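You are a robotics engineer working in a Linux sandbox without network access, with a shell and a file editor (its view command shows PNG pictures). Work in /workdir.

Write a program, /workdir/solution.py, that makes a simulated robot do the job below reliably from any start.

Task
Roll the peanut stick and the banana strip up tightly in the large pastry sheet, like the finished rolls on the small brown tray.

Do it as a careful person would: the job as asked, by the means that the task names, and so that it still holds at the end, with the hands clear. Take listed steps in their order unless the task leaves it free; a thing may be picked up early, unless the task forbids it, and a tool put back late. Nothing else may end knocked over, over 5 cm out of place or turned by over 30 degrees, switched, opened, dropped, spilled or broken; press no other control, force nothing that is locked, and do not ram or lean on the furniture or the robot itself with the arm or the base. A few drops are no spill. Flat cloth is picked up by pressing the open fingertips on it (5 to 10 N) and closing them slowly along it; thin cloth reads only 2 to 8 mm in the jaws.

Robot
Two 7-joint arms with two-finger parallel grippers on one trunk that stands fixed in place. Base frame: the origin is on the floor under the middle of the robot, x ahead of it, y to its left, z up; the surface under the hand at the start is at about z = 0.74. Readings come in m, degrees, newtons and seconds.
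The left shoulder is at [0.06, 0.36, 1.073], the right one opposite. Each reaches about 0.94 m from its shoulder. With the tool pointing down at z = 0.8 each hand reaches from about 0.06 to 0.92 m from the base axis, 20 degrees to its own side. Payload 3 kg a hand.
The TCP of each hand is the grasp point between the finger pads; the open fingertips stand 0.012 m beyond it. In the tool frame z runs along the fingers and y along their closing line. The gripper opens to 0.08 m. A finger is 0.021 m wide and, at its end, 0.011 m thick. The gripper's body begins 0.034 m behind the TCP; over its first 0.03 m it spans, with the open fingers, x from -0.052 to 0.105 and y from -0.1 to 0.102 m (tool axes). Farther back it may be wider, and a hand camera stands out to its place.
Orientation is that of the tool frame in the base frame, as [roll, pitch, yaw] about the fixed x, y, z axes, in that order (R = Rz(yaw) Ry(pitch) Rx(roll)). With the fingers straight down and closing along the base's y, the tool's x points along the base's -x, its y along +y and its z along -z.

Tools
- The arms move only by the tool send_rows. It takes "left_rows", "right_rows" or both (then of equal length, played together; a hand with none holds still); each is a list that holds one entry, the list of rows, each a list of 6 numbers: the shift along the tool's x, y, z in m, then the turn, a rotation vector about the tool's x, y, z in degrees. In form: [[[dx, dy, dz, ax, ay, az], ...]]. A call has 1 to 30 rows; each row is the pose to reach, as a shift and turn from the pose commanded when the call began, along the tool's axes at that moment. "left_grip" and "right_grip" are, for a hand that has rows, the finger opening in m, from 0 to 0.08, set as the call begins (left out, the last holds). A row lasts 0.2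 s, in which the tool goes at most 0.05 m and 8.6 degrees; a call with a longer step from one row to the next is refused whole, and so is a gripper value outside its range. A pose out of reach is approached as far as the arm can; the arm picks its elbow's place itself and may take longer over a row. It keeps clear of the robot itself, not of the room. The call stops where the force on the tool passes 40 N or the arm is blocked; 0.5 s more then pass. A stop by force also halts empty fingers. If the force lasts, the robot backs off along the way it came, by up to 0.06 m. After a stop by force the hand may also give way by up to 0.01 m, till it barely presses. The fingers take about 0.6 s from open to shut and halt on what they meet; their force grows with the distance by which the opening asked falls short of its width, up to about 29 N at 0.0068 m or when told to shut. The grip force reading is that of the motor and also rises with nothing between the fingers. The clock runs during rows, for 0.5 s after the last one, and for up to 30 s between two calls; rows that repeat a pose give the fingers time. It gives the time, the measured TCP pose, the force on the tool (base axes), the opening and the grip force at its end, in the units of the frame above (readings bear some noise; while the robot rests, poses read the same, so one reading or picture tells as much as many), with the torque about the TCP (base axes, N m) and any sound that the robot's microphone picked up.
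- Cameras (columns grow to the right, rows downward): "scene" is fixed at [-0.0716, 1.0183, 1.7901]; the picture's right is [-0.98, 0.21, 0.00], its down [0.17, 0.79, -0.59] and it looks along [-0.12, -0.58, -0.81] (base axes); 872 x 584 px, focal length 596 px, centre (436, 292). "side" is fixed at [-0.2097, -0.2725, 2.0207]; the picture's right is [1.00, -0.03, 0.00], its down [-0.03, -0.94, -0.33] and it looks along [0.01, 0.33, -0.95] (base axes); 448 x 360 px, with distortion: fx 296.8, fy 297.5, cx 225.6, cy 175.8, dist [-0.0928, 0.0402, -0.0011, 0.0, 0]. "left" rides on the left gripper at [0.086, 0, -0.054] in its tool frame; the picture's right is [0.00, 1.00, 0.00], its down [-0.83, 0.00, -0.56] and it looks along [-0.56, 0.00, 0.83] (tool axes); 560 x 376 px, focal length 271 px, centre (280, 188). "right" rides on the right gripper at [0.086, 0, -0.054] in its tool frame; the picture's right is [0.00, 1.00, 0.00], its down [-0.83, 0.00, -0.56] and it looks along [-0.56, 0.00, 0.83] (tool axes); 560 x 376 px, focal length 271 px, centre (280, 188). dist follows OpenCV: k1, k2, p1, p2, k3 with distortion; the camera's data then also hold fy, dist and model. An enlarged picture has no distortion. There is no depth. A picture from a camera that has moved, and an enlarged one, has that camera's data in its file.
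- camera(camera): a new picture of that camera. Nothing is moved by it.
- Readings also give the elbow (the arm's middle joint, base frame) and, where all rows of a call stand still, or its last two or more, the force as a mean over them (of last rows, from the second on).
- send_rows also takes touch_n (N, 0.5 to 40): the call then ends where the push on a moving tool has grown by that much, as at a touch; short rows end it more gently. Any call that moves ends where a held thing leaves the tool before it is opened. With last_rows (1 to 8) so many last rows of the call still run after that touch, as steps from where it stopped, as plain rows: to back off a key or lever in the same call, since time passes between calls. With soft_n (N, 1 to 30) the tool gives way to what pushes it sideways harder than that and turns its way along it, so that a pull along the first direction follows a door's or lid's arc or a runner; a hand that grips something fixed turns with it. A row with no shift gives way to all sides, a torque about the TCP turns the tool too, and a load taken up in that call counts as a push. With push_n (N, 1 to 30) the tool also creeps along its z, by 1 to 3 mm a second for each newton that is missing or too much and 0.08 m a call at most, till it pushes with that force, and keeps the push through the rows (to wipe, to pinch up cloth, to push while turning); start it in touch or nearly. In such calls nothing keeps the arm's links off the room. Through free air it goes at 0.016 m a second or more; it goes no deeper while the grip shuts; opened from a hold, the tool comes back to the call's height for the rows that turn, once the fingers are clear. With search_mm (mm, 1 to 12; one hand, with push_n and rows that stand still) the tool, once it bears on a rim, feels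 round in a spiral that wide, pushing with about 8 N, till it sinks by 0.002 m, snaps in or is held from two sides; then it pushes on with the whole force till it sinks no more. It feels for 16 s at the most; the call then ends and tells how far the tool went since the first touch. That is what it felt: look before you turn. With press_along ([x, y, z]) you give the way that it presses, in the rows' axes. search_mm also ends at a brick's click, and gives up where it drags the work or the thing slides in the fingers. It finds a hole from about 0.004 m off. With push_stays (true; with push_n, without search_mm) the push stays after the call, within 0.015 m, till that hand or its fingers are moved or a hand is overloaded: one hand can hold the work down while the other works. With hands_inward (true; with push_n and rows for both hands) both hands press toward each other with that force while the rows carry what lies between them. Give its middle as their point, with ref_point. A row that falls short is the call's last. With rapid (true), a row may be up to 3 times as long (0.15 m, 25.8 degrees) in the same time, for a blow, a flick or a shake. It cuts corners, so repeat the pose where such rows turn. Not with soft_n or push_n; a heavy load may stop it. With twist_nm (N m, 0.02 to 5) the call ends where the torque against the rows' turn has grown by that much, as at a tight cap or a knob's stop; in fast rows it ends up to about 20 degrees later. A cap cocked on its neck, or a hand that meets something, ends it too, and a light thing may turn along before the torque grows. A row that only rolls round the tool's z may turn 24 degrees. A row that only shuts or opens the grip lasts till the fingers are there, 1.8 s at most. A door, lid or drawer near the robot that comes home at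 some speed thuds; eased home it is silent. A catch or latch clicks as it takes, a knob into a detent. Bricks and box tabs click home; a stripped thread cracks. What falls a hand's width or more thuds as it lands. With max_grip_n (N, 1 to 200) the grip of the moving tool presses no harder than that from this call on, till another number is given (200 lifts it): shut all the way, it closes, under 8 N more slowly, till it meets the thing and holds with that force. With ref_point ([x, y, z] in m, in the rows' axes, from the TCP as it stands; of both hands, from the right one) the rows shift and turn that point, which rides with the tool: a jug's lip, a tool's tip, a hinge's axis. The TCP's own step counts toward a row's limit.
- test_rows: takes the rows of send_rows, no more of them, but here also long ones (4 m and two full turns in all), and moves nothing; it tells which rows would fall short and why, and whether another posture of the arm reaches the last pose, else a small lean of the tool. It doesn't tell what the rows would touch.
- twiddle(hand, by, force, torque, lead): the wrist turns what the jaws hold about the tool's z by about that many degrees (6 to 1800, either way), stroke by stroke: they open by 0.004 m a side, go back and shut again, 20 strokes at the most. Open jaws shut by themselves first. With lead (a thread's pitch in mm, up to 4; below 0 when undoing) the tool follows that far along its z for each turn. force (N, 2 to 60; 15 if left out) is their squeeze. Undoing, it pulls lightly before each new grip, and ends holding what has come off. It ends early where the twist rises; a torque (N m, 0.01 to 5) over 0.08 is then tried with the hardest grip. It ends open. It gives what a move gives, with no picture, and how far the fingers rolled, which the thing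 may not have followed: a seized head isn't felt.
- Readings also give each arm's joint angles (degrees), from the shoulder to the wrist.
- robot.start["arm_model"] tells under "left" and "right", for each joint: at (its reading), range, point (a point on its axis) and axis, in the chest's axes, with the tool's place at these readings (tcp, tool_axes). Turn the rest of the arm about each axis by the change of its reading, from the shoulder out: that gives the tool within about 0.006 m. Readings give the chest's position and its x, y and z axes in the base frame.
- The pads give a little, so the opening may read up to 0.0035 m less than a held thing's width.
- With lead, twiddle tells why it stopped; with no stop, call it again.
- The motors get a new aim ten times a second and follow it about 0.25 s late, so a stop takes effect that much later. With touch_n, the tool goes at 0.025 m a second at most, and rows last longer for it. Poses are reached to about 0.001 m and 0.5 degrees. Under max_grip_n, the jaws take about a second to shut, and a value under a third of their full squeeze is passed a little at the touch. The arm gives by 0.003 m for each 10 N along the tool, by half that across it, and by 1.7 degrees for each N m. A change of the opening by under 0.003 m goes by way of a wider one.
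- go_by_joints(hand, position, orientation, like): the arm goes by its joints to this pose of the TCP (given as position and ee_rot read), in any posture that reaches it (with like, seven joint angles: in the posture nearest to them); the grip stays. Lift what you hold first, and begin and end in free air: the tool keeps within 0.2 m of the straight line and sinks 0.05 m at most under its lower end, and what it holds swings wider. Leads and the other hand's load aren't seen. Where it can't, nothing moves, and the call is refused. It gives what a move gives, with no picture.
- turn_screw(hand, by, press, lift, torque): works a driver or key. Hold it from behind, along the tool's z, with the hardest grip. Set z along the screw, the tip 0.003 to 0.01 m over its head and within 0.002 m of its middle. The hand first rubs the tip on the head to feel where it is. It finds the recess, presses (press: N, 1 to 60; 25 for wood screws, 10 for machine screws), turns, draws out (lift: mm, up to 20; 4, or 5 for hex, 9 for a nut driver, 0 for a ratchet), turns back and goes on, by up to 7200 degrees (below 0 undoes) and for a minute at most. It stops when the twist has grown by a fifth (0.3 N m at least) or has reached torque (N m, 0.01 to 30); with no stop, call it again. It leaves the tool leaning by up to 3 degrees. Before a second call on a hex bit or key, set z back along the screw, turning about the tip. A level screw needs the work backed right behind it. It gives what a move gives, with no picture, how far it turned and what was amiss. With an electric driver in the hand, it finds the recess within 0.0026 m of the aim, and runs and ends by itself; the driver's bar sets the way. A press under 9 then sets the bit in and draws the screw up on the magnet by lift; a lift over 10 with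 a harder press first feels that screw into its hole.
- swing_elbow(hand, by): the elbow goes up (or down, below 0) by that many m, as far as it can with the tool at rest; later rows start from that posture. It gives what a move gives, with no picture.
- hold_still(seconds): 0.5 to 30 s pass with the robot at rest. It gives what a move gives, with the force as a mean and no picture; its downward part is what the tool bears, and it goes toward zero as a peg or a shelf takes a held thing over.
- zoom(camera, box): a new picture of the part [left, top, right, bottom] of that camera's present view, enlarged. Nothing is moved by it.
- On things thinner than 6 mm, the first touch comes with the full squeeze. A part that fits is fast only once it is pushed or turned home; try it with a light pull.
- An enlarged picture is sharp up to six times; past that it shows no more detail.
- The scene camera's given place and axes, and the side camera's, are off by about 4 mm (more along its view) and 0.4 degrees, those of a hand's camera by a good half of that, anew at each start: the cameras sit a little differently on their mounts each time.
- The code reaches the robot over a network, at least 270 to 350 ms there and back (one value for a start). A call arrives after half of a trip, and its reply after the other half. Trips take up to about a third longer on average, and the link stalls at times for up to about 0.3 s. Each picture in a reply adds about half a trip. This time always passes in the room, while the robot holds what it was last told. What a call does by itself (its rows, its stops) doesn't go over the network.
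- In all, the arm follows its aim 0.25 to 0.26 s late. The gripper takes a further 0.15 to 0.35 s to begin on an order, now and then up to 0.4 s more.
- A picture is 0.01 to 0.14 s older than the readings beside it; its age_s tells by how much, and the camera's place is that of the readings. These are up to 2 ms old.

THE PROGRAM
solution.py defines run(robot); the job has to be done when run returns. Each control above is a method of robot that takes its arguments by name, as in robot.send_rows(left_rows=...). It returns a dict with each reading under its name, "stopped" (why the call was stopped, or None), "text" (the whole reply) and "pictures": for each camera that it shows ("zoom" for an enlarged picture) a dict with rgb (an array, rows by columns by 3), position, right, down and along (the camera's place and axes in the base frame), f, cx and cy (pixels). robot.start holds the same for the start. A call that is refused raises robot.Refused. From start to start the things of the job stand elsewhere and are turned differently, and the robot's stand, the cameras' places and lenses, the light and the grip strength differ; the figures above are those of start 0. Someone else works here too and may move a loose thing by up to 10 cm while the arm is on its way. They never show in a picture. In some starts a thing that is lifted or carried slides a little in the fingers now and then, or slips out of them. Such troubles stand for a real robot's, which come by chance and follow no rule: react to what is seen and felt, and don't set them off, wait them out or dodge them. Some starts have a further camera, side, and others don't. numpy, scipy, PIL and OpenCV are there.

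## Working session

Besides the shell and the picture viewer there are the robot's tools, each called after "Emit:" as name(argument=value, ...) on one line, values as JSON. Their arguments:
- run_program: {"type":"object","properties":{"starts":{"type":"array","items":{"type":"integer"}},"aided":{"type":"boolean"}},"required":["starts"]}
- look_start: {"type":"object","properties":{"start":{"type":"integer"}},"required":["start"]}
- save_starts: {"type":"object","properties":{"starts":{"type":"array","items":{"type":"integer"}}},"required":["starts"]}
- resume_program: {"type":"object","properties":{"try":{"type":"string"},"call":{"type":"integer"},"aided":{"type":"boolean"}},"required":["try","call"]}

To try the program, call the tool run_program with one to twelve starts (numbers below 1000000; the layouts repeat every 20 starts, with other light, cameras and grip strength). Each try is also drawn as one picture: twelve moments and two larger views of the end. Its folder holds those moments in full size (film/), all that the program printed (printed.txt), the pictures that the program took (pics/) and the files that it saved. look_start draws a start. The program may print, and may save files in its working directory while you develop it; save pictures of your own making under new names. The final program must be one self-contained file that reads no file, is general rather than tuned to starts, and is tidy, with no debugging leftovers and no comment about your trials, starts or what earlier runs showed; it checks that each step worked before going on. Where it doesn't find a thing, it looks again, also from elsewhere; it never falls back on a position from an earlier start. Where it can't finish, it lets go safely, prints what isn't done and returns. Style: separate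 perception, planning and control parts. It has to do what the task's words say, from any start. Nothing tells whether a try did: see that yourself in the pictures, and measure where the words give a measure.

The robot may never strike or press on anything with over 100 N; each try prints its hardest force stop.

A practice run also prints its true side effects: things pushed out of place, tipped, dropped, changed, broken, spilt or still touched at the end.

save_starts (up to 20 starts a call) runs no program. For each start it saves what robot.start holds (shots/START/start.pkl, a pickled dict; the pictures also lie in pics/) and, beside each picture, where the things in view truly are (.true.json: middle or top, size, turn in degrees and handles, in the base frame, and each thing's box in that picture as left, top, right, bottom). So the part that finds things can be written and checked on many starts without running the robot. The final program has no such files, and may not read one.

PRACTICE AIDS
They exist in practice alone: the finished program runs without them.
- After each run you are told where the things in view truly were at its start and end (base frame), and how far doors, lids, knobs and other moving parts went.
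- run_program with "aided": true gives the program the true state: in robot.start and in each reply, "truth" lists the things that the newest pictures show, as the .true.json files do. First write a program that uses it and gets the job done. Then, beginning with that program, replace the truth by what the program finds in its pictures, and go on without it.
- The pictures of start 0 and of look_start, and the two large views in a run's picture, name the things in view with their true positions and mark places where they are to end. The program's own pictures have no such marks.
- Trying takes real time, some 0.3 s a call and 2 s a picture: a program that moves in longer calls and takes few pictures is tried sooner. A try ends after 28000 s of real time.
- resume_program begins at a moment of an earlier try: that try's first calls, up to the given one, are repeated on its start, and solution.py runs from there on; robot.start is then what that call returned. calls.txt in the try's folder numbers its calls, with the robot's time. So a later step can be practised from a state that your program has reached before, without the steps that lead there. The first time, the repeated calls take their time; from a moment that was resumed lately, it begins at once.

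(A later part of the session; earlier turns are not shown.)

```bash
cd /workdir && for s in 501 510; do echo == $s; cut -c1-260 runs/021_start$s/log.txt; done
```

```text
== 501
[3] search_board -> Board([ 467.2 -144.1] -5.38) 
[42] find_board -> None Board([ 470.2 -148.4] -5.77) true [0.471, -0.147, 0.748] -96.0 mounts [array([-1.1,  2.9,  2.3,  5.9,  9.1,  1.2]), array([  3.5,   0.5, -10. ,   2.2,  -8.5,  -4. ])] wood [array([28.2, 40.5]), array([24.3, 37.1])]
[44] survey 70.0 -> . Board([ 470.3 -149.3] -5.79) sheet u[  52.   35. -131. -117.] v-5 p[-39. 257.  -4.] b[ 65. 348.  -8.]
[44] edge 1 -> Edge(v -0.5 u [36.3, 50.0]) 
[51]    push [(array([ 9.9, 68.3,  0.9]), [0.0, 2.2, 8.8]), (array([ 22.3, -68.5,   1.2]), [-1.2, -2.5, 8.0])] gap 0.276
[71]    push [(array([91.8, 66.3,  1.1]), [-4.5, -1.0, 7.7]), (array([ 93. , -68.7,   1.2]), [-4.8, 0.2, 8.0])] gap 0.241
[74] survey 70.0 -> . Board([ 471.5 -148.6] -5.68) sheet u[118. -52. -49. 120.] v-2 p[-40. 256.  -4.] b[ 64. 347.  -8.]
[74] edge 1 -> Edge(v -3.0 u [117.8, 119.5]) 
[74] slide_out 1 -> (Edge(v -3.0 u [117.8, 119.5]), .) 
[78]    find peanut stick Stick([456.6 106.7 750. ] 90.3) err [-0.4 -3.3 -2. ] 0.3
[78] search_stick peanut stick -> Stick([456.6 106.7 750. ] 90.3) 
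[83]    find peanut stick Stick([456.9 103.6 750. ] 91.1) err [-0.1 -6.4 -2. ] 1.1
[91] pick left peanut stick Stick([456.6 106.7 750. ] 90.3) -> True w 0.015 0.0797 gap 0.65
[99]    MOVE FAILED stopped in row 8 (left hand): the force on the tool changed by as much as was asked; the commanded pose now lies on the row's line, as far along as the tool got [('left', array([ 0.4, -1. ,  0.5]))] {'step': 0.0015, 'touch_n': 2.5}
[99] put left 21.6 -3.0 -> None w 0.015 0.0797 gap 0.423
[102]    find peanut stick Stick([ 492.2 -154.1  765. ] 85.3) err [-0.8 -6.1  0. ] 1.3
[102] lay peanut stick 21.6 -3.0 -> None 
[108]    find banana strip Stick([570.1 187.7 750. ] 85.6) err [ 0.1 -2.3  2. ] 0.6
[108] search_stick banana strip -> Stick([570.1 187.7 750. ] 85.6) 
[112]    find banana strip Stick([569.6 186.1 750. ] 85.4) err [-0.4 -3.9  2. ] 0.4
[119]    MOVE FAILED stopped in row 8 (left hand): the force on the tool changed by as much as was asked; the commanded pose now lies on the row's line, as far along as the tool got [('left', array([-1. , -0.1,  2.9]))] {'step': 0.003, 'touch_n': 4}
[124] pick left banana strip Stick([570.1 187.7 750. ] 85.6) -> True w 0.015 0.0797 gap 0.696
[132]    MOVE FAILED stopped in row 4 (left hand): the force on the tool changed by as much as was asked; the commanded pose now lies on the row's line, as far along as the tool got [('left', array([1. , 0.1, 8.8]))] {'step': 0.0015, 'touch_n': 2.5}
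[132] put left 55.6 -3.0 -> None w 0.015 0.0797 gap 0.413
[136]    find banana strip Stick([ 530.  -158.6  765. ] 84.4) err [-1.  -5.6  0. ] 0.4
[136] lay banana strip 55.6 -3.0 -> None 
[153] squeeze 38.6 -3.0 -> 30.5 w 0.0269 0.0448 gap 0.372
[155] survey 70.0 -> . Board([ 471.4 -149.1] -5.72) sheet u[118. -52. -49. 120.] v-2 p[31.  3.  9.] b[47.  2.  9.]
[155] edge 1 -> Edge(v -2.2 u [118.0, 119.5]) 
[155] slide_out 1 -> (Edge(v -2.2 u [118.0, 119.5]), .) 
[155]    find peanut stick Stick([ 501.  -153.9  765. ] 84.8) err [-2.  -4.9  0. ] 0.8
[155]    find peanut stick Stick([ 502.6 -148.5  765. ] 84.8) err [-0.4  0.5  0. ] 0.8
[155]    find banana strip Stick([ 517.1 -157.5  765. ] 83.9) err [-0.9 -5.5  0. ] -0.1
[155]    find banana strip Stick([ 518.4 -151.1  765. ] 83.6) err [0.4 0.9 0. ] -0.4
[155] bundle_foot 1 . Edge(v -2.2 u [118.0, 119.5]) -> 54.5 
[177] take_edge 1 Edge(v -2.2 u [118.0, 119.5]) -> True w 0.0012 0.0018 gap 0.192
[187] carry_over 1 Edge(v -2.2 u [118.0, 119.5]) 54.5 -> None w 0.0091 0.009 gap 0.278
[189] survey 38.5 -> . Board([ 470.9 -149.2] -5.78) sheet u[ 55. -52. -48.  57.] v-2 p[27.  3.  9.] b[45.  2.  9.]
[189] wind 1 -> None 
[191] survey 40.0 -> . Board([ 471.1 -149.1] -5.75) sheet u[ 55. -52. -48.  57.] v-2 p[27.  3.  9.] b[45.  2.  9.]
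[191] edge -1 -> Edge(v -4.0 u [-46.0, -43.5]) 
[203] squeeze 37.5 -4.0 -> 33.8 w 0.0801 0.0447 gap 0.37
[203] firm_bundle -> None 
[205] survey -70.0 -> . Board([ 470.8 -148.8] -5.83) sheet u[ 56. -51. -48.  59.] v-2 p[30.  3.  9.] b[46.  2.  9.]
[205] edge -1 -> Edge(v -4.5 u [-51.0, -48.5]) 
[212]    push [(array([-24. ,  62.7,   1. ]), [1.5, 3.4, 7.1]), (array([-21.9, -72.5,   1.1]), [-0.7, -1.5, 8.2])] gap 0.288
[221]    push [(array([-91. ,  63.5,   1. ]), [6.5, 1.8, 9.4]), (array([-93. , -72.3,   1.3]), [4.0, 0.5, 6.4])] gap 0.317
[224] survey -70.0 -> . Board([ 470.4 -149.2] -5.86) sheet u[  -1. -109.  -94.    4.] v-1 p[-26.   5.   9.] b[-10.   3.   9.]
[224] edge -1 -> Edge(v -2.5 u [-108.2, -93.5]) 
[231]    push [(array([-81.1,  65.9,   1.1]), [-0.5, 1.8, 7.7]), (array([-66.1, -69.2,   1.2]), [-1.2, -2.3, 8.4])] gap 0.308
[235]    push [(array([-91.6,  65.5,   1.2]), [5.4, 0.5, 8.3]), (array([-91.7, -70.8,   1.1]), [5.1, 0.3, 8.9])] gap 0.317
[236]    MOVE FAILED stopped in row 3 (right hand): the held thing left the tool; the commanded pose is now the measured one [('left', array([ -3.7,  -0.2, -23.2])), ('right', array([ -3.4,  -0.3, -22. ]))] {'step': 0.015}
[237] survey -70.0 -> . Board([ 470.5 -148.9] -5.83) sheet u[  -8. -115.  -99.   -9.] v-2 p[-34.   5.   9.] b[-18.   1.   9.]
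[237] edge -1 -> Edge(v -2.5 u [-114.5, -98.5]) 
[245]    push [(array([-87.2,  65.9,   1. ]), [-1.2, 2.4, 8.1]), (array([-69.5, -69.5,   1.3]), [3.1, -0.7, 7.0])] gap 0.311
[248]    push [(array([-92.2,  65.3,   1.1]), [5.0, 1.0, 8.7]), (array([-93.3, -71.1,   1.4]), [4.4, -0.3, 8.8])] gap 0.318
[251] survey -70.0 -> . Board([ 470.3 -148.9] -5.83) sheet u[  -7. -117. -101.  -23.] v-3 p[-43.   7.   9.] b[-28.  -1.   9.]
[251] edge -1 -> Edge(v -3.5 u [-116.0, -100.2]) 
[258]    push [(array([-88.5,  64.2,   1.1]), [-1.5, 2.0, 8.6]), (array([-72.2, -70. ,   1.4]), [2.0, -1.8, 8.1])] gap 0.309
[262]    push [(array([-93.1,  64.6,   1.1]), [3.5, -0.4, 6.9]), (array([-94.4, -72.1,   1.5]), [3.0, 0.9, 8.1])] gap 0.319
[265] survey -70.0 -> . Board([ 470.3 -149. ] -5.81) sheet u[ -15. -114. -119.  -58.] v-8 p[-68.   4.   9.] b[-53.  -3.   9.]
[265] edge -1 -> Edge(v -7.0 u [-115.5, -116.7]) 
[272]    push [(array([-88.6,  60.7,   1.1]), [-0.2, 2.0, 6.3]), (array([-89.4, -74.2,   1.4]), [2.2, -0.9, 5.2])] gap 0.313
[274]    push [(array([-92.1,  61.2,   1.1]), [4.8, -0.7, 9.1]), (array([-94.5, -74.8,   1.3]), [2.5, 0.1, 4.9])] gap 0.315
[277] survey -70.0 -> . Board([ 470.1 -149. ] -5.79) sheet u[ -20. -104. -103.  -74.] v-56 p[-92. -23.  10.] b[-76. -43.   9.]
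[277] edge -1 -> Edge(v -52.5 u [-109.5, -82.7]) 
[284]    push [(array([-82. ,  14.3,   1.2]), [-1.3, 2.3, 9.1]), (array([ -57.2, -120.2,    1.5]), [-1.1, -0.2, 9.6])] gap 0.295
[289]    push [(array([-92.8,  15.7,   1.1]), [4.4, -2.7, 8.6]), (array([ -92.6, -121.9,    2.6]), [2.0, -0.6, 6.2])] gap 0.307
[291] GIVEUP the sheet's edge could not be brought out over the board's rim
[298]    MOVE FAILED None [('right', array([  0.1,   0. , -80. ]))] {'step': 0.015}
[304] survey -30.0 -> . Board([ 469.9 -149. ] -5.82) sheet u[ -29. -100. -117. -101.] v-64 p[-92. -28.  10.] b[-84. -48.   9.]
[304] END widths [24.5 38.3 40.3 47.3 61.5 70.8 80.3 65.  66.3 43.8 18.8] bare 0.15223992665608724 0.10228217442830403
== 510
[3] search_board -> Board([524.  -35.3] 3.58) 
[37] find_board -> None Board([525.7 -40.3] 3.75) true [0.526, -0.041, 0.748] -86.0 mounts [array([-0.1, -0.9,  2.5, -0.5,  0.6, -3. ]), array([-0.3,  2.3, -1.6, -0.9, -0.8,  0.3])] wood [array([23.1, 36.5]), array([24.1, 37.5])]
[40] survey 70.0 -> . Board([525.6 -39.9] 3.72) sheet u[  32.   43. -125. -132.] v-7 p[-108.  280.   -8.] b[186. 262.  -8.]
[40] edge 1 -> Edge(v -10.5 u [42.0, 33.0]) 
[48]    push [(array([13.1, 58.4,  1.1]), [-0.9, 3.4, 8.2]), (array([  8.3, -78.3,   1. ]), [1.0, -1.0, 7.0])] gap 0.267
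[67]    push [(array([93.5, 56.7,  1.2]), [-5.8, 1.2, 9.3]), (array([ 93.1, -78.5,   1.2]), [-2.9, 1.2, 5.5])] gap 0.228
[70] survey 70.0 -> . Board([525.9 -40.1] 3.73) sheet u[118. 122. -47. -52.] v-10 p[-108.  280.   -8.] b[186. 263.  -8.]
[70] edge 1 -> Edge(v -11.0 u [121.0, 118.0]) 
[70] slide_out 1 -> (Edge(v -11.0 u [121.0, 118.0]), .) 
[75]    find peanut stick Stick([399.8 232.4 750. ] 111.0) err [-0.2  0.4  2. ] -0.0
[75] search_stick peanut stick -> Stick([399.8 232.4 750. ] 111.0) 
[80]    find peanut stick Stick([400.3 231.1 750. ] 111.7) err [ 0.3 -0.9  2. ] 0.7
[88] pick left peanut stick Stick([399.8 232.4 750. ] 111.0) -> True w 0.015 0.0797 gap 0.756
[96]    MOVE FAILED stopped in row 7 (left hand): the force on the tool changed by as much as was asked; the commanded pose now lies on the row's line, as far along as the tool got [('left', array([ 1. , -1. ,  4.8]))] {'step': 0.0015, 'touch_n': 2.5}
[96] put left 22.5 -11.0 -> None w 0.015 0.0797 gap 0.499
[99]    find peanut stick Stick([549.7 -51.4 765. ] 94.5) err [-0.3 -2.4  0. ] 0.5
[99] lay peanut stick 22.5 -11.0 -> None 
[105]    find banana strip Stick([693.3 235.3 750. ] 42.1) err [-0.7  1.3  2. ] 0.1
[105] search_stick banana strip -> Stick([693.3 235.3 750. ] 42.1) 
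[111]    find banana strip Stick([692.2 233.5 750. ] 42.3) err [-1.8 -0.5  2. ] 0.3
[120] pick left banana strip Stick([693.3 235.3 750. ] 42.1) -> True w 0.0149 0.0797 gap 0.728
[128]    MOVE FAILED stopped in row 8 (left hand): the force on the tool changed by as much as was asked; the commanded pose now lies on the row's line, as far along as the tool got [('left', array([-0.3, -0.6,  3.4]))] {'step': 0.0015, 'touch_n': 2.5}
[128] put left 56.5 -11.0 -> None w 0.0149 0.0797 gap 0.499
[131]    find banana strip Stick([582.3 -48.8 765. ] 93.6) err [ 0.3 -2.8  0. ] -0.4
[131] lay banana strip 56.5 -11.0 -> None 
[149] squeeze 39.5 -11.0 -> 30.9 w 0.0272 0.0449 gap 0.354
[151] survey 70.0 -> . Board([526.5 -40.5] 3.70) sheet u[118. 121. -48. -53.] v-9 p[ 32. -10.   9.] b[ 48. -10.   9.]
[151] edge 1 -> Edge(v -10.5 u [121.3, 117.5]) 
[151] slide_out 1 -> (Edge(v -10.5 u [121.3, 117.5]), .) 
[151]    find peanut stick Stick([558.6 -49.8 765. ] 94.2) err [-0.4 -1.8  0. ] 0.2
[151]    find peanut stick Stick([558.5 -45.6 765. ] 95.5) err [-0.5  2.4  0. ] 1.5
[151]    find banana strip Stick([574.4 -49.6 765. ] 93.7) err [-0.6 -2.6  0. ] -0.3
[151]    find banana strip Stick([573.9 -43.6 765. ] 94.0) err [-1.1  3.4  0. ] 0.0
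[151] bundle_foot 1 . Edge(v -10.5 u [121.3, 117.5]) -> 55.3 
[173] take_edge 1 Edge(v -10.5 u [121.3, 117.5]) -> True w 0.0015 0.0014 gap 0.18
[183] carry_over 1 Edge(v -10.5 u [121.3, 117.5]) 55.3 -> None w 0.0085 0.009 gap 0.267
[184] survey 39.3 -> . Board([526.1 -40.2] 3.73) sheet u[ 57.  57. -47. -52.] v-9 p[ 28. -10.   9.] b[ 46. -10.   9.]
[184] wind 1 -> None 
[187] survey 40.0 -> . Board([526.1 -39.7] 3.71) sheet u[ 57.  57. -47. -52.] v-10 p[ 28. -10.   9.] b[ 46. -10.   9.]
[187] edge -1 -> Edge(v -7.5 u [-43.0, -46.0]) 
[199] squeeze 38.5 -7.5 -> 33.9 w 0.08 0.0447 gap 0.351
[199] firm_bundle -> None 
[200] survey -70.0 -> . Board([525.8 -40.4] 3.81) sheet u[ 58.  59. -46. -51.] v-8 p[ 32. -11.   9.] b[ 47. -10.   9.]
[200] edge -1 -> Edge(v -7.0 u [-47.0, -51.0]) 
[207]    push [(array([-18.6,  61. ,   1.1]), [-1.1, 2.5, 6.6]), (array([-22.1, -74.9,   1.1]), [-0.7, -1.7, 6.8])] gap 0.278
[217]    push [(array([-92.8,  60.1,   1.1]), [4.3, -0.4, 5.9]), (array([-92.6, -75.1,   1.1]), [5.2, 0.8, 6.8])] gap 0.309
[220] survey -70.0 -> . Board([525.5 -40.3] 3.73) sheet u[  14.   -5. -109.  -91.] v-5 p[-22.  -3.   9.] b[-6. -1.  9.]
[220] edge -1 -> Edge(v -5.5 u [-108.0, -92.0]) 
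[226]    push [(array([-80.7,  64.7,   1.2]), [-0.9, 2.5, 7.3]), (array([-65.3, -73.7,   1.2]), [-1.1, -2.9, 7.7])] gap 0.3
[230]    push [(array([-92. ,  62.8,   1.1]), [5.8, 0.1, 8.5]), (array([-92.6, -74.6,   1. ]), [4.0, 1.2, 8.4])] gap 0.309
[233] survey -70.0 -> . Board([525.1 -40. ] 3.81) sheet u[   6.  -11. -115. -102.] v-5 p[-29.  -5.   9.] b[-12.  -2.   9.]
[233] edge -1 -> Edge(v -5.2 u [-114.0, -101.2]) 
[240]    push [(array([-86.1,  62.4,   1. ]), [-0.3, 1.5, 7.8]), (array([-73. , -72.5,   1.2]), [-1.3, -1.2, 8.7])] gap 0.3
[243]    push [(array([-92.6,  62.7,   1.1]), [5.2, -0.7, 7.7]), (array([-92. , -73.8,   1.3]), [4.9, -0.6, 7.1])] gap 0.309
[246] survey -70.0 -> . Board([525.  -39.5] 3.83) sheet u[   5.  -14. -117. -105.] v-4 p[-30.  -5.   9.] b[-14.  -3.   9.]
[246] edge -1 -> Edge(v -5.0 u [-115.5, -101.7]) 
[252]    push [(array([-88.5,  62.5,   0.9]), [-0.8, 1.7, 8.0]), (array([-73.8, -72.7,   1. ]), [-0.2, 0.0, 8.7])] gap 0.301
[255]    push [(array([-92.6,  63.2,   1.2]), [2.6, -2.1, 5.5]), (array([-91. , -73.3,   1.3]), [4.8, 0.3, 8.9])] gap 0.309
[258] survey -70.0 -> . Board([524.8 -39.9] 3.90) sheet u[   1.  -14. -118. -107.] v-4 p[-33.  -5.   9.] b[-16.  -2.   9.]
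[258] edge -1 -> Edge(v -4.5 u [-117.5, -105.0]) 
[264]    push [(array([-89.5,  63.8,   0.9]), [-0.8, 1.9, 7.7]), (array([-78.9, -70.6,   1.2]), [-1.4, -2.1, 9.6])] gap 0.301
[267]    push [(array([-92. ,  63.4,   1.1]), [5.1, -0.7, 6.7]), (array([-91.8, -73. ,   1.1]), [4.5, 0.0, 7.9])] gap 0.307
[270] survey -70.0 -> . Board([524.9 -40. ] 3.76) sheet u[   0.  -17. -119. -104.] v-3 p[-34.  -5.   9.] b[-17.  -3.   9.]
[270] edge -1 -> Edge(v -4.0 u [-118.2, -101.7]) 
[276]    push [(array([-90.7,  63.8,   1. ]), [-1.1, 2.3, 8.2]), (array([-75. , -71.1,   1. ]), [0.0, 0.5, 6.3])] gap 0.3
[279]    push [(array([-92.5,  63.4,   1.1]), [2.7, -1.1, 9.9]), (array([-91.9, -72.8,   1.2]), [4.4, 1.1, 7.8])] gap 0.308
[281] GIVEUP the sheet's edge could not be brought out over the board's rim
[293] survey -30.0 -> . Board([525.1 -40.1] 3.76) sheet u[  -1.  -17. -120. -106.] v-3 p[-34.  -5.   9.] b[-18.  -3.   9.]
[293] END widths [98.3 86.  85.8 89.8 93.  95.  91.3 93.3 94.5 96.5 97.5] bare 8.69644491781254e-18 0.00012573947509129842
```

```bash
cd /workdir && for s in 511 512 518 506; do echo == $s; grep -v "find \|search_stick\|MOVE FAILED stopped in row . (left hand): the force on the tool changed\|bundle_foot" runs/021_start$s/log.txt | cut -c1-200; done
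```

```text
== 511
[3] search_board -> Board([363.9  10.6] 0.07) 
[38] find_board -> None Board([362.8   5.7] -0.10) true [0.363, 0.007, 0.748] -90.0 mounts [array([-1.7,  2.8,  0.8,  7.7,  4.2,  0.3]), array([ 3.9,  1.7, -4.3,  5.8, -3.9, -2.6])] wood [array([26. ,
[41] survey 70.0 -> . Board([362.8   5.6] -0.16) sheet u[  51.   51. -119. -119.] v-6 p[-95. 217.  -8.] b[161. 335.  -8.]
[41] edge 1 -> Edge(v -7.5 u [50.5, 50.5]) 
[49]    push [(array([24.1, 60.7,  1. ]), [0.5, 2.7, 7.7]), (array([ 23. , -75.2,   1. ]), [-0.2, -2.8, 7.8])] gap 0.326
[66]    push [(array([91.8, 59.7,  1.1]), [-3.8, 0.6, 8.0]), (array([ 92.4, -74.4,   1. ]), [-6.4, 0.2, 9.3])] gap 0.299
[69] survey 70.0 -> . Board([363.9   5.2] -0.07) sheet u[120. 118. -52. -50.] v-6 p[-96. 218.  -8.] b[161. 335.  -8.]
[69] edge 1 -> Edge(v -7.0 u [117.5, 118.5]) 
[69] slide_out 1 -> (Edge(v -7.0 u [117.5, 118.5]), .) 
[91] pick right peanut stick Stick([269.9 223.7 750. ] 82.1) -> True w 0.0797 0.015 gap 0.509
[98]    MOVE FAILED stopped in row 6 (right hand): the force on the tool changed by as much as was asked; the commanded pose now lies on the row's line, as far along as the tool got [('right', array([
[98] put right 21.0 -7.0 -> None w 0.0797 0.0149 gap 0.664
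[102] lay peanut stick 21.0 -7.0 -> None 
[120] pick left banana strip Stick([525.6 337.5 750. ] 87.6) -> True w 0.015 0.0798 gap 0.808
[128] put left 55.0 -7.0 -> None w 0.015 0.0798 gap 0.56
[132] lay banana strip 55.0 -7.0 -> None 
[149] squeeze 38.0 -7.0 -> 31.1 w 0.0451 0.0798 gap 0.402
[150] survey 70.0 -> . Board([364.    5.8] -0.05) sheet u[120. 118. -52. -50.] v-7 p[31. -8.  9.] b[47. -3.  9.]
[150] edge 1 -> Edge(v -7.0 u [117.5, 118.5]) 
[150] slide_out 1 -> (Edge(v -7.0 u [117.5, 118.5]), .) 
[172] take_edge 1 Edge(v -7.0 u [117.5, 118.5]) -> True w 0.0016 0.0016 gap 0.258
[182] carry_over 1 Edge(v -7.0 u [117.5, 118.5]) 54.0 -> None w 0.0074 0.0074 gap 0.331
[184] survey 38.0 -> . Board([363.5   5.6] -0.11) sheet u[ 55.  55. -52. -49.] v-7 p[27. -8.  9.] b[45. -3.  9.]
[184] wind 1 -> None 
[187] survey 40.0 -> . Board([363.5   5.6] -0.10) sheet u[ 55.  55. -52. -49.] v-7 p[27. -8.  9.] b[45. -3.  9.]
[187] edge -1 -> Edge(v -8.0 u [-46.5, -45.0]) 
[200] squeeze 37.0 -8.0 -> 33.9 w 0.0447 0.0799 gap 0.401
[200] firm_bundle -> None 
[202] survey -70.0 -> . Board([363.1   5.4] -0.10) sheet u[ 56.  56. -51. -49.] v-7 p[28. -7.  9.] b[44. -2.  9.]
[202] edge -1 -> Edge(v -8.5 u [-51.5, -49.5]) 
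[208]    push [(array([-25.1,  60.3,   1.2]), [-0.2, 1.4, 7.5]), (array([-22.6, -77. ,   1. ]), [0.5, -3.3, 9.1])] gap 0.345
[218]    push [(array([-91.6,  59.9,   1. ]), [6.1, -0.9, 9.8]), (array([-91.8, -76. ,   1.1]), [5.1, 1.2, 9.5])] gap 0.366
[221] survey -70.0 -> . Board([362.7   4.9] -0.12) sheet u[  17.  -86. -100.    4.] v-8 p[-17. -10.   9.] b[ 0. -7.  9.]
[221] edge -1 -> Edge(v -8.5 u [-86.2, -100.0]) 
[227]    push [(array([-59.8,  60.8,   1.2]), [0.6, 1.4, 10.2]), (array([-73.4, -76.8,   1. ]), [0.2, -1.9, 5.7])] gap 0.358
[232]    push [(array([-91.1,  59.5,   1.1]), [5.9, -0.9, 8.4]), (array([-92.9, -76.8,   1.1]), [3.6, 1.1, 6.6])] gap 0.365
[233]    MOVE FAILED stopped in row 3 (left hand): the held thing left the tool; the commanded pose is now the measured one [('left', array([ -4.1,   0.6, -22.2])), ('right', array([ -2.4,  -0.2, -22.
[235] survey -70.0 -> . Board([362.6   5.1] -0.09) sheet u[   9.  -97. -109.   -6.] v-10 p[-26. -10.   9.] b[-8. -8.  9.]
[235] edge -1 -> Edge(v -9.5 u [-96.5, -109.5]) 
[241]    push [(array([-69.3,  57.9,   1.2]), [0.8, -0.5, 7.6]), (array([-82.9, -76.3,   1.1]), [0.2, 0.1, 6.4])] gap 0.359
[245]    push [(array([-92.1,  58.5,   1.2]), [5.9, 1.0, 9.2]), (array([-93. , -78.2,   1. ]), [2.2, 2.7, 5.6])] gap 0.367
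[246]    MOVE FAILED stopped in row 3 (left hand): the held thing left the tool; the commanded pose is now the measured one [('left', array([ -3.6,   1. , -21.4])), ('right', array([ -2.2,  -0.6, -21.
[248] survey -70.0 -> . Board([362.3   4.9] -0.12) sheet u[   6. -100. -112.   -9.] v-10 p[-29. -11.   9.] b[-11.  -8.   9.]
[248] edge -1 -> Edge(v -10.5 u [-101.0, -112.0]) 
[255]    push [(array([-73.5,  57.2,   1.1]), [-2.3, 2.4, 8.6]), (array([-85.6, -78.3,   1.1]), [-0.1, -1.8, 9.6])] gap 0.362
[258]    push [(array([-91.4,  57.8,   1.1]), [6.2, 2.3, 10.3]), (array([-92.3, -78. ,   0.9]), [4.3, -1.4, 6.8])] gap 0.367
[259]    MOVE FAILED stopped in row 3 (left hand): the held thing left the tool; the commanded pose is now the measured one [('left', array([ -2.9,  -0.3, -24.4])), ('right', array([ -3.2,   0. , -23.
[261] survey -70.0 -> . Board([362.5   5.2] -0.11) sheet u[   2. -104. -115.  -12.] v-10 p[-33. -11.   9.] b[-14.  -8.   9.]
[261] edge -1 -> Edge(v -11.0 u [-103.2, -114.5]) 
[268]    push [(array([-77.1,  56.9,   1.2]), [-1.7, 0.1, 7.3]), (array([-88.2, -77.6,   1.1]), [0.5, -2.9, 11.3])] gap 0.363
[271]    push [(array([-92.3,  57.3,   1.3]), [4.2, 2.2, 10.3]), (array([-92.7, -78.4,   1.2]), [3.1, 0.2, 4.6])] gap 0.368
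[274] survey -70.0 -> . Board([362.4   4.6] -0.12) sheet u[  -1. -108. -116.  -13.] v-10 p[-34. -10.   9.] b[-16.  -7.   9.]
[274] edge -1 -> Edge(v -10.2 u [-107.2, -116.2]) 
[281]    push [(array([-80.4,  57.9,   1.1]), [0.6, 2.5, 5.8]), (array([-89.4, -77.9,   1.1]), [1.2, -1.3, 6.5])] gap 0.363
[284]    push [(array([-91.1,  58. ,   1.2]), [5.7, 0.1, 9.3]), (array([-91.5, -78. ,   1.2]), [4.9, 0.2, 9.2])] gap 0.368
[285] GIVEUP the sheet's edge could not be brought out over the board's rim
[298] survey -30.0 -> . Board([362.4   4.9] -0.19) sheet u[  -3. -108. -118.  -14.] v-11 p[-35. -10.   9.] b[-17.  -7.   9.]
[298] END widths [ 98.8  98.8  97.8  96.   94.   90.8  94.   91.5  89.   94.  100.3] bare 7.217960766841419e-16 0.0015579077104727428
== 512
[3] search_board -> Board([347.6  14.6] -1.76) 
[38] find_board -> None Board([345.4   7.7] -1.69) true [0.345, 0.007, 0.748] -92.0 mounts [array([-2.6,  2.1, -0.7,  3.9,  5.3, -0.6]), array([-1.2,  1.4, -2.1,  5.6, -2.3, -5.4])] wood [array([26.1,
[42] survey 70.0 -> . Board([345.6   8.3] -1.71) sheet u[  71.   66. -104.  -99.] v-9 p[-26. 266.  -4.] b[ 60. 254.  -4.]
[42] edge 1 -> Edge(v -6.0 u [67.0, 71.0]) 
[49]    push [(array([40.6, 61.5,  1. ]), [-0.9, 3.0, 11.4]), (array([ 44.1, -73.1,   1.1]), [-0.9, -2.2, 7.5])] gap 0.325
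[62]    push [(array([92.7, 61.1,  1.1]), [-3.7, -0.1, 7.5]), (array([ 91.9, -73.1,   1.2]), [-4.2, 0.2, 6.4])] gap 0.308
[65] survey 70.0 -> . Board([346.1   7.9] -1.68) sheet u[119. -51. -51. 118.] v-7 p[-26. 266.  -4.] b[ 60. 254.  -4.]
[65] edge 1 -> Edge(v -6.0 u [119.0, 119.0]) 
[65] slide_out 1 -> (Edge(v -6.0 u [119.0, 119.0]), .) 
[84]    MOVE FAILED stopped in row 8 (right hand): the force on the tool changed by as much as was asked; the commanded pose now lies on the row's line, as far along as the tool got [('right', array([
[88] pick right peanut stick Stick([327.9 273.6 750. ] 91.7) -> True w 0.0801 0.0149 gap 0.442
[95]    MOVE FAILED stopped in row 6 (right hand): the force on the tool changed by as much as was asked; the commanded pose now lies on the row's line, as far along as the tool got [('right', array([
[95] put right 22.0 -6.0 -> None w 0.0801 0.0149 gap 0.664
[98] lay peanut stick 22.0 -6.0 -> None 
[118] pick left banana strip Stick([413.5 257.1 750. ] 89.8) -> True w 0.015 0.0799 gap 0.771
[126] put left 56.0 -6.0 -> None w 0.015 0.0799 gap 0.569
[129] lay banana strip 56.0 -6.0 -> None 
[147] squeeze 39.0 -6.0 -> 31.2 w 0.0454 0.0799 gap 0.399
[148] survey 70.0 -> . Board([346.1   7.6] -1.71) sheet u[118. -51. -51. 118.] v-6 p[ 31. -10.   9.] b[47. -1.  9.]
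[148] edge 1 -> Edge(v -6.0 u [119.0, 118.5]) 
[148] slide_out 1 -> (Edge(v -6.0 u [119.0, 118.5]), .) 
[171] take_edge 1 Edge(v -6.0 u [119.0, 118.5]) -> True w 0.0013 0.0015 gap 0.255
[181] carry_over 1 Edge(v -6.0 u [119.0, 118.5]) 54.8 -> None w 0.007 0.009 gap 0.332
[183] survey 38.8 -> . Board([346.    7.9] -1.66) sheet u[ 55. -50. -51.  55.] v-7 p[ 27. -10.   9.] b[45. -2.  9.]
[183] wind 1 -> None 
[186] survey 40.0 -> . Board([345.9   7.6] -1.64) sheet u[ 55. -50. -51.  55.] v-6 p[ 27. -10.   9.] b[45. -1.  9.]
[186] edge -1 -> Edge(v -5.5 u [-45.0, -45.5]) 
[198] squeeze 37.0 -5.5 -> 33.9 w 0.0449 0.0798 gap 0.396
[198] firm_bundle -> None 
[201] survey -70.0 -> . Board([345.6   7.4] -1.70) sheet u[ 61. -49. -50.  60.] v-6 p[32. -9.  9.] b[48. -1.  9.]
[201] edge -1 -> Edge(v -5.5 u [-49.0, -49.0]) 
[207]    MOVE FAILED stopped in row 3 (right hand): the force on the tool passed its limit at 40 N (the readings are from after the stop); the commanded pose is now the measured one [('left', array([ 
[207]    push [(array([-22.1,  63.5,   1.5]), [-0.4, 1.0, 0.3]), (array([-22.5, -73.2,   1.3]), [0.9, -0.2, -0.1])] gap 0.336
[210] survey -70.0 -> . Board([345.4   7.1] -1.72) sheet u[ 61. -49. -50.  60.] v-6 p[32. -9.  9.] b[49. -1.  9.]
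[210] edge -1 -> Edge(v -5.0 u [-48.5, -49.0]) 
[217]    MOVE FAILED stopped in row 4 (right hand): the force on the tool passed its limit at 40 N (the readings are from after the stop); the commanded pose is now the measured one [('left', array([-
[217]    push [(array([-21.9,  62.1,   1.2]), [0.5, 0.4, 1.1]), (array([-22.6, -73.6,   1.6]), [0.0, -0.6, 0.9])] gap 0.33
[220] survey -70.0 -> . Board([345.6   7.4] -1.69) sheet u[ 61. -48. -50.  60.] v-6 p[32. -9.  9.] b[48. -1.  9.]
[220] edge -1 -> Edge(v -5.5 u [-48.0, -49.0]) 
[227]    MOVE FAILED stopped in row 4 (right hand): the force on the tool passed its limit at 40 N (the readings are from after the stop); the commanded pose is now the measured one [('left', array([ 
[227]    push [(array([-20.1,  63.3,   1.4]), [-0.7, -0.1, 0.2]), (array([-22.9, -74.2,   1.3]), [0.3, 0.4, 0.2])] gap 0.325
[231] survey -70.0 -> . Board([345.7   7.3] -1.71) sheet u[ 61. -47. -50.  60.] v-6 p[32. -9.  9.] b[48. -1.  9.]
[231] edge -1 -> Edge(v -5.0 u [-47.5, -49.0]) 
[238]    MOVE FAILED stopped in row 4 (right hand): the force on the tool passed its limit at 40 N (the readings are from after the stop); the commanded pose is now the measured one [('left', array([ 
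[238]    push [(array([-20.7,  64.6,   1.3]), [-0.4, 1.1, 0.6]), (array([-22.1, -72.9,   1.3]), [-0.1, -0.2, -0.1])] gap 0.158
[241] survey -70.0 -> . Board([345.4   6.9] -1.70) sheet u[ 61. -47. -50.  60.] v-6 p[32. -9.  9.] b[49. -0.  9.]
[241] edge -1 -> Edge(v -5.0 u [-47.0, -49.0]) 
[248]    MOVE FAILED stopped in row 5 (left hand): the force on the tool passed its limit at 40 N (the readings are from after the stop); the commanded pose is now the measured one [('left', array([-0
[248]    push [(array([-22.1,  63.1,   1.9]), [0.2, 0.0, 1.5]), (array([-23. , -72.3,   1. ]), [-1.6, 0.1, 1.8])] gap 0.154
[252] survey -70.0 -> . Board([345.5   7.4] -1.73) sheet u[ 61. -47. -50.  60.] v-6 p[32. -9.  9.] b[50. -1.  9.]
[252] edge -1 -> Edge(v -5.5 u [-47.0, -48.5]) 
[259]    MOVE FAILED stopped in row 3 (right hand): the force on the tool passed its limit at 40 N (the readings are from after the stop); the commanded pose is now the measured one [('left', array([ 
[259]    push [(array([-20.2,  63. ,   1.2]), [0.1, 4.4, 12.5]), (array([-21.4, -74.6,   1.9]), [-0.2, -0.4, 0.2])] gap 0.328
[260] GIVEUP the sheet's edge could not be brought out over the board's rim
[273] survey -30.0 -> . Board([345.6   7.6] -1.68) sheet u[ 61. -46. -50.  60.] v-6 p[ 32. -10.   9.] b[49. -1.  9.]
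[273] END widths [108.5 110.  111.  111.  111.  109.5 112.  111.5 110.  109.  108. ] bare 0.2944969177246094 0.006893949707349142
== 518
[3] search_board -> Board([512.1 -93.6] 9.79) 
[39] find_board -> None Board([ 512.1 -103.3] 10.08) true [0.511, -0.104, 0.748] -80.0 mounts [array([-0.2,  0.3, -2.5,  2.1,  1.1, -2.2]), array([-0.4,  2.3,  4.6, -0.4,  6.3, -6.9])] wood [array([25
[42] survey 70.0 -> . Board([ 512.1 -103.3] 9.99) sheet u[  37.   66. -101. -130.] v9 p[ 49. 248.  -4.] b[ 96. 250.  -4.]
[42] edge 1 -> Edge(v -1.5 u [65.5, 41.5]) 
[49]    push [(array([37.7, 65.7,  1.1]), [-1.3, 2.2, 6.0]), (array([ 14.3, -70.3,   1. ]), [-2.0, -2.4, 9.4])] gap 0.263
[68]    push [(array([93.2, 66.2,  1.1]), [-4.8, -1.2, 7.9]), (array([ 93.7, -69.7,   1.2]), [-3.6, 0.1, 6.3])] gap 0.233
[70] survey 70.0 -> . Board([ 512.7 -103. ] 10.05) sheet u[118. 119. -51. -52.] v-1 p[ 48. 247.  -4.] b[ 95. 250.  -4.]
[70] edge 1 -> Edge(v -0.5 u [119.5, 120.0]) 
[70] slide_out 1 -> (Edge(v -0.5 u [119.5, 120.0]), .) 
[89] pick left peanut stick Stick([519.2 149.5 750. ] 89.2) -> True w 0.015 0.0799 gap 0.67
[97] put left 22.8 -0.5 -> None w 0.015 0.0799 gap 0.462
[100] lay peanut stick 22.8 -0.5 -> None 
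[117] pick left banana strip Stick([565.8 157.3 750. ] 90.2) -> True w 0.015 0.0799 gap 0.674
[126] put left 56.8 -0.5 -> None w 0.015 0.0799 gap 0.465
[129] lay banana strip 56.8 -0.5 -> None 
[147] squeeze 39.8 -0.5 -> 30.6 w 0.0271 0.0448 gap 0.369
[149] survey 70.0 -> . Board([ 512.7 -102.3] 9.98) sheet u[118. 118. -51. -51.] v-2 p[31.  2.  9.] b[47.  1.  9.]
[149] edge 1 -> Edge(v -0.5 u [119.0, 119.5]) 
[149] slide_out 1 -> (Edge(v -0.5 u [119.0, 119.5]), .) 
[178] take_edge 1 Edge(v -0.5 u [119.0, 119.5]) -> False w 0.0123 0.012 gap 0.178
[180] survey 70.0 -> . Board([ 512.9 -102.5] 10.05) sheet u[119.  83.   0.  25.] v-49 p[ 55. -42.   9.] b[ 27. -42.   9.]
[180] edge 1 -> Edge(v -43.2 u [72.8, 97.5]) 
[185]    MOVE FAILED stopped in row 3 (left hand): the force on the tool passed its limit at 40 N (the readings are from after the stop); the commanded pose is now the measured one [('left', array([ 0
[188] survey 70.0 -> . Board([ 512.7 -102.8] 9.95) sheet u[121.  85.   1.  27.] v-53 p[ 56. -41.   9.] b[ 28. -42.   9.]
[188] edge 1 -> Edge(v -59.2 u [100.3, 122.5]) 
[195]    push [(array([73. ,  8.7,  1.3]), [-1.7, 2.5, 7.5]), (array([  95.3, -126.6,    1.1]), [-1.5, -1.6, 8.4])] gap 0.219
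[200]    push [(array([91.9,  8.5,  1.1]), [-5.2, -2.9, 8.2]), (array([  92.7, -127.6,    0.8]), [3.5, 2.0, 8.9])] gap 0.22
[203] survey 70.0 -> . Board([ 512.8 -102.7] 9.95) sheet u[121. 106.  18.  25.] v-52 p[ 62. -42.   9.] b[ 34. -38.   9.]
[203] edge 1 -> Edge(v -49.0 u [109.5, 132.0]) 
[210]    push [(array([81.8, 19.5,  1. ]), [-0.9, 1.3, 7.4]), (array([ 105.3, -116.9,    1.1]), [-0.7, -0.2, 8.5])] gap 0.219
[214]    push [(array([91.8, 18.2,  1. ]), [-5.3, -2.0, 8.3]), (array([  92.9, -117.7,    1.2]), [5.9, 0.6, 8.3])] gap 0.219
[217] survey 70.0 -> . Board([ 512.8 -103.2] 9.97) sheet u[138. 113.  27.  23.] v-47 p[ 65. -42.   9.] b[ 38. -36.   9.]
[217] edge 1 -> Edge(v -50.0 u [115.0, 133.5]) 
[224]    push [(array([88.6, 18.2,  1.1]), [-2.8, 3.0, 10.2]), (array([ 107. , -119.3,    0.9]), [0.7, -1.0, 6.8])] gap 0.216
[228]    push [(array([91.8, 17.5,  1.1]), [-3.6, -0.2, 7.9]), (array([  93.6, -118.6,    1. ]), [5.1, 0.4, 10.1])] gap 0.219
[231] survey 70.0 -> . Board([ 512.7 -102.6] 9.94) sheet u[136. 112.  28.  22.] v-49 p[ 65. -42.   9.] b[ 38. -38.   9.]
[231] edge 1 -> Edge(v -51.0 u [114.8, 131.8]) 
[238]    push [(array([87.2, 17.4,  1.3]), [-2.3, 2.2, 8.9]), (array([ 105.1, -119.9,    1.2]), [-0.8, -1.3, 6.6])] gap 0.217
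[242]    push [(array([92.1, 16. ,  1.2]), [-3.7, 0.7, 7.8]), (array([  92.6, -119.6,    1.1]), [5.2, -0.2, 7.1])] gap 0.218
[245] survey 70.0 -> . Board([ 512.8 -102.4] 9.88) sheet u[137. 114.  31.  21.] v-50 p[ 64. -43.   9.] b[ 39. -38.   9.]
[245] edge 1 -> Edge(v -52.5 u [115.5, 132.5]) 
[252]    push [(array([89.3, 14.8,  1.1]), [-1.0, 1.7, 8.5]), (array([ 105.6, -121. ,    0.8]), [-1.4, -1.5, 9.7])] gap 0.212
[256]    push [(array([92.5, 14.8,  1.1]), [-5.9, 0.2, 8.7]), (array([  92.7, -120.8,    1. ]), [3.5, 0.1, 7.7])] gap 0.216
[257] GIVEUP the sheet's edge could not be brought out over the board's rim
[271] survey -30.0 -> . Board([ 512.7 -102.9] 10.04) sheet u[138. 114.  34.  21.] v-50 p[ 64. -44.   9.] b[ 39. -38.   9.]
[271] END widths [ 97.3 104.5 107.3 106.5 102.3  98.   91.3  86.5  81.8  86.3  80.3] bare 0.5130549430847168 1.0581881841023764
== 506
[3] search_board -> Board([ 511.5 -142.5] -8.30) 
[40] find_board -> None Board([ 512.6 -154.4] -8.24) true [0.512, -0.154, 0.748] -98.0 mounts [array([ 1.4, -1.9, -7.3,  0.2, -0.1,  0.6]), array([-0.2, -0.6, -0.7,  2.3, -2.8,  2.9])] wood [array([23
[43] survey 70.0 -> . Board([ 512.9 -154.3] -8.24) sheet u[  62.   38. -129. -106.] v-1 p[-144.  221.   -8.] b[ 12. 269.  -4.]
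[43] edge 1 -> Edge(v 7.5 u [40.5, 61.0]) 
[50]    push [(array([14.2, 74. ,  1. ]), [-1.2, 1.8, 8.4]), (array([ 35. , -60.2,   1.2]), [-0.8, -1.5, 8.4])] gap 0.252
[69]    push [(array([92.3, 75. ,  1.1]), [-4.8, -0.7, 7.7]), (array([ 93. , -59.4,   1. ]), [-4.4, -0.3, 7.2])] gap 0.219
[72] survey 70.0 -> . Board([ 513.8 -154.5] -8.25) sheet u[118. -52. -52. 117.] v9 p[-145.  221.   -8.] b[ 11. 269.  -4.]
[72] edge 1 -> Edge(v 8.0 u [118.5, 118.0]) 
[72] slide_out 1 -> (Edge(v 8.0 u [118.5, 118.0]), .) 
[90] pick left peanut stick Stick([402.5  83.1 750. ] 107.4) -> True w 0.0148 0.0797 gap 0.644
[98] put left 21.3 8.0 -> None w 0.0148 0.0797 gap 0.418
[101] lay peanut stick 21.3 8.0 -> None 
[118] pick left banana strip Stick([564.5 106.6 750. ] 90.3) -> True w 0.0152 0.0797 gap 0.632
[126] put left 55.3 8.0 -> None w 0.0152 0.0797 gap 0.414
[130] lay banana strip 55.3 8.0 -> None 
[147] squeeze 38.3 8.0 -> 30.9 w 0.027 0.045 gap 0.354
[150] survey 70.0 -> . Board([ 513.8 -154.9] -8.19) sheet u[118. -52. -53. 117.] v9 p[30.  9.  9.] b[47. 14.  9.]
[150] edge 1 -> Edge(v 8.0 u [118.5, 118.0]) 
[150] slide_out 1 -> (Edge(v 8.0 u [118.5, 118.0]), .) 
[172] take_edge 1 Edge(v 8.0 u [118.5, 118.0]) -> True w 0.0014 0.0015 gap 0.165
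[183] carry_over 1 Edge(v 8.0 u [118.5, 118.0]) 54.2 -> None w 0.0087 0.0069 gap 0.261
[185] survey 38.2 -> . Board([ 513.3 -154.8] -8.23) sheet u[ 54. -51. -52.  55.] v9 p[28. 10.  9.] b[44. 13.  9.]
[185] wind 1 -> None 
[187] survey 40.0 -> . Board([ 513.3 -155.1] -8.18) sheet u[ 54. -51. -52.  55.] v10 p[28. 10.  9.] b[44. 14.  9.]
[187] edge -1 -> Edge(v 8.5 u [-45.5, -45.5]) 
[199] squeeze 36.5 8.5 -> 33.4 w 0.0796 0.0451 gap 0.351
[199] firm_bundle -> None 
[202] survey -70.0 -> . Board([ 513.1 -154.6] -8.24) sheet u[ 53. -50. -49.  57.] v9 p[25. 11.  9.] b[41. 15.  9.]
[202] edge -1 -> Edge(v 8.5 u [-50.0, -48.0]) 
[209]    push [(array([-24.9,  76.2,   1. ]), [-0.3, 2.0, 6.9]), (array([-21.5, -60.9,   1.1]), [-1.0, -0.4, 8.3])] gap 0.274
[218]    push [(array([-91.6,  76.8,   1.1]), [4.7, -1.0, 7.5]), (array([-92. , -59.3,   1. ]), [5.4, -2.0, 7.9])] gap 0.303
[221] survey -70.0 -> . Board([ 512.9 -154.8] -8.24) sheet u[  -9. -113. -106.   -7.] v10 p[-37.  13.   9.] b[-20.  16.   9.]
[221] edge -1 -> Edge(v 9.0 u [-113.0, -106.5]) 
[228]    push [(array([-86. ,  78.2,   0.9]), [-0.9, 1.0, 7.1]), (array([-81.8, -57.7,   1.1]), [-2.6, 0.5, 7.4])] gap 0.298
[230]    push [(array([-91.8,  77.6,   1.1]), [4.3, 0.9, 9.3]), (array([-92.5, -59. ,   1.1]), [4.7, -0.6, 8.5])] gap 0.302
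[233] survey -70.0 -> . Board([ 512.9 -154.4] -8.23) sheet u[ -12. -116. -103.  -10.] v9 p[-40.  11.   9.] b[-23.  15.   9.]
[233] edge -1 -> Edge(v 9.0 u [-115.0, -102.5]) 
[238]    MOVE FAILED None [('left', array([ 0.6, -0.4, -0.2])), ('right', array([ 2.8, -0.4, 10.3]))] {'step': 0.012}
[241] survey -70.0 -> . Board([ 512.8 -154.9] -8.28) sheet u[ -12. -116. -104.  -11.] v10 p[-45.  13.   9.] b[-23.  17.   9.]
[241] edge -1 -> Edge(v 9.5 u [-115.5, -102.5]) 
[248]    push [(array([-88.9,  76.6,   1. ]), [-0.6, 3.2, 8.0]), (array([-74.4, -58.1,   1.3]), [2.9, -1.1, 8.1])] gap 0.292
[251]    push [(array([-92.1,  77. ,   1.1]), [4.4, -3.4, 7.5]), (array([-93.7, -58.6,   1.3]), [5.3, -1.0, 9.2])] gap 0.299
[254] survey -70.0 -> . Board([ 512.8 -154.9] -8.26) sheet u[  -7. -118. -126.  -35.] v7 p[-50.  20.   9.] b[-35.   9.   9.]
[254] edge -1 -> Edge(v 9.5 u [-118.0, -123.0]) 
[254] slide_out -1 -> (Edge(v 9.5 u [-118.0, -123.0]), .) 
[270] take_edge -1 Edge(v 9.5 u [-118.0, -123.0]) -> True w 0.0016 0.0014 gap 0.359
[279] carry_over -1 Edge(v 9.5 u [-118.0, -123.0]) -50.0 -> None w 0.0071 0.0074 gap 0.24
[281] survey -34.0 -> . Board([ 512.8 -154.6] -8.21) sheet u[  5. -49. -50. -17.] v5 p[-38.  18.   9.] b[-22.   8.   9.]
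[281] wind -1 -> None 
[284] survey -30.0 -> . Board([ 512.8 -154.8] -8.24) sheet u[  5. -49. -50. -17.] v5 p[-38.  19.   9.] b[-22.   9.   9.]
[289]    MOVE FAILED None [('right', array([-0.5,  1. , -1.4]))] {}
[296] squeeze -30.5 6.4 -> 34.0 w 0.0798 0.0451 gap 0.372
[296] firm_roll -> None 
[305] survey -30.0 -> . Board([ 512.7 -155.1] -8.23) sheet u[-14. -60. -56. -20.] v6 p[-46.  20.   9.] b[-28.  10.   9.]
[305] END widths [38.5 46.5 46.  42.5 41.5 41.8 43.  43.5 45.  48.  49.5] bare 1.6964890863641058e-14 0.0157365620136261
```

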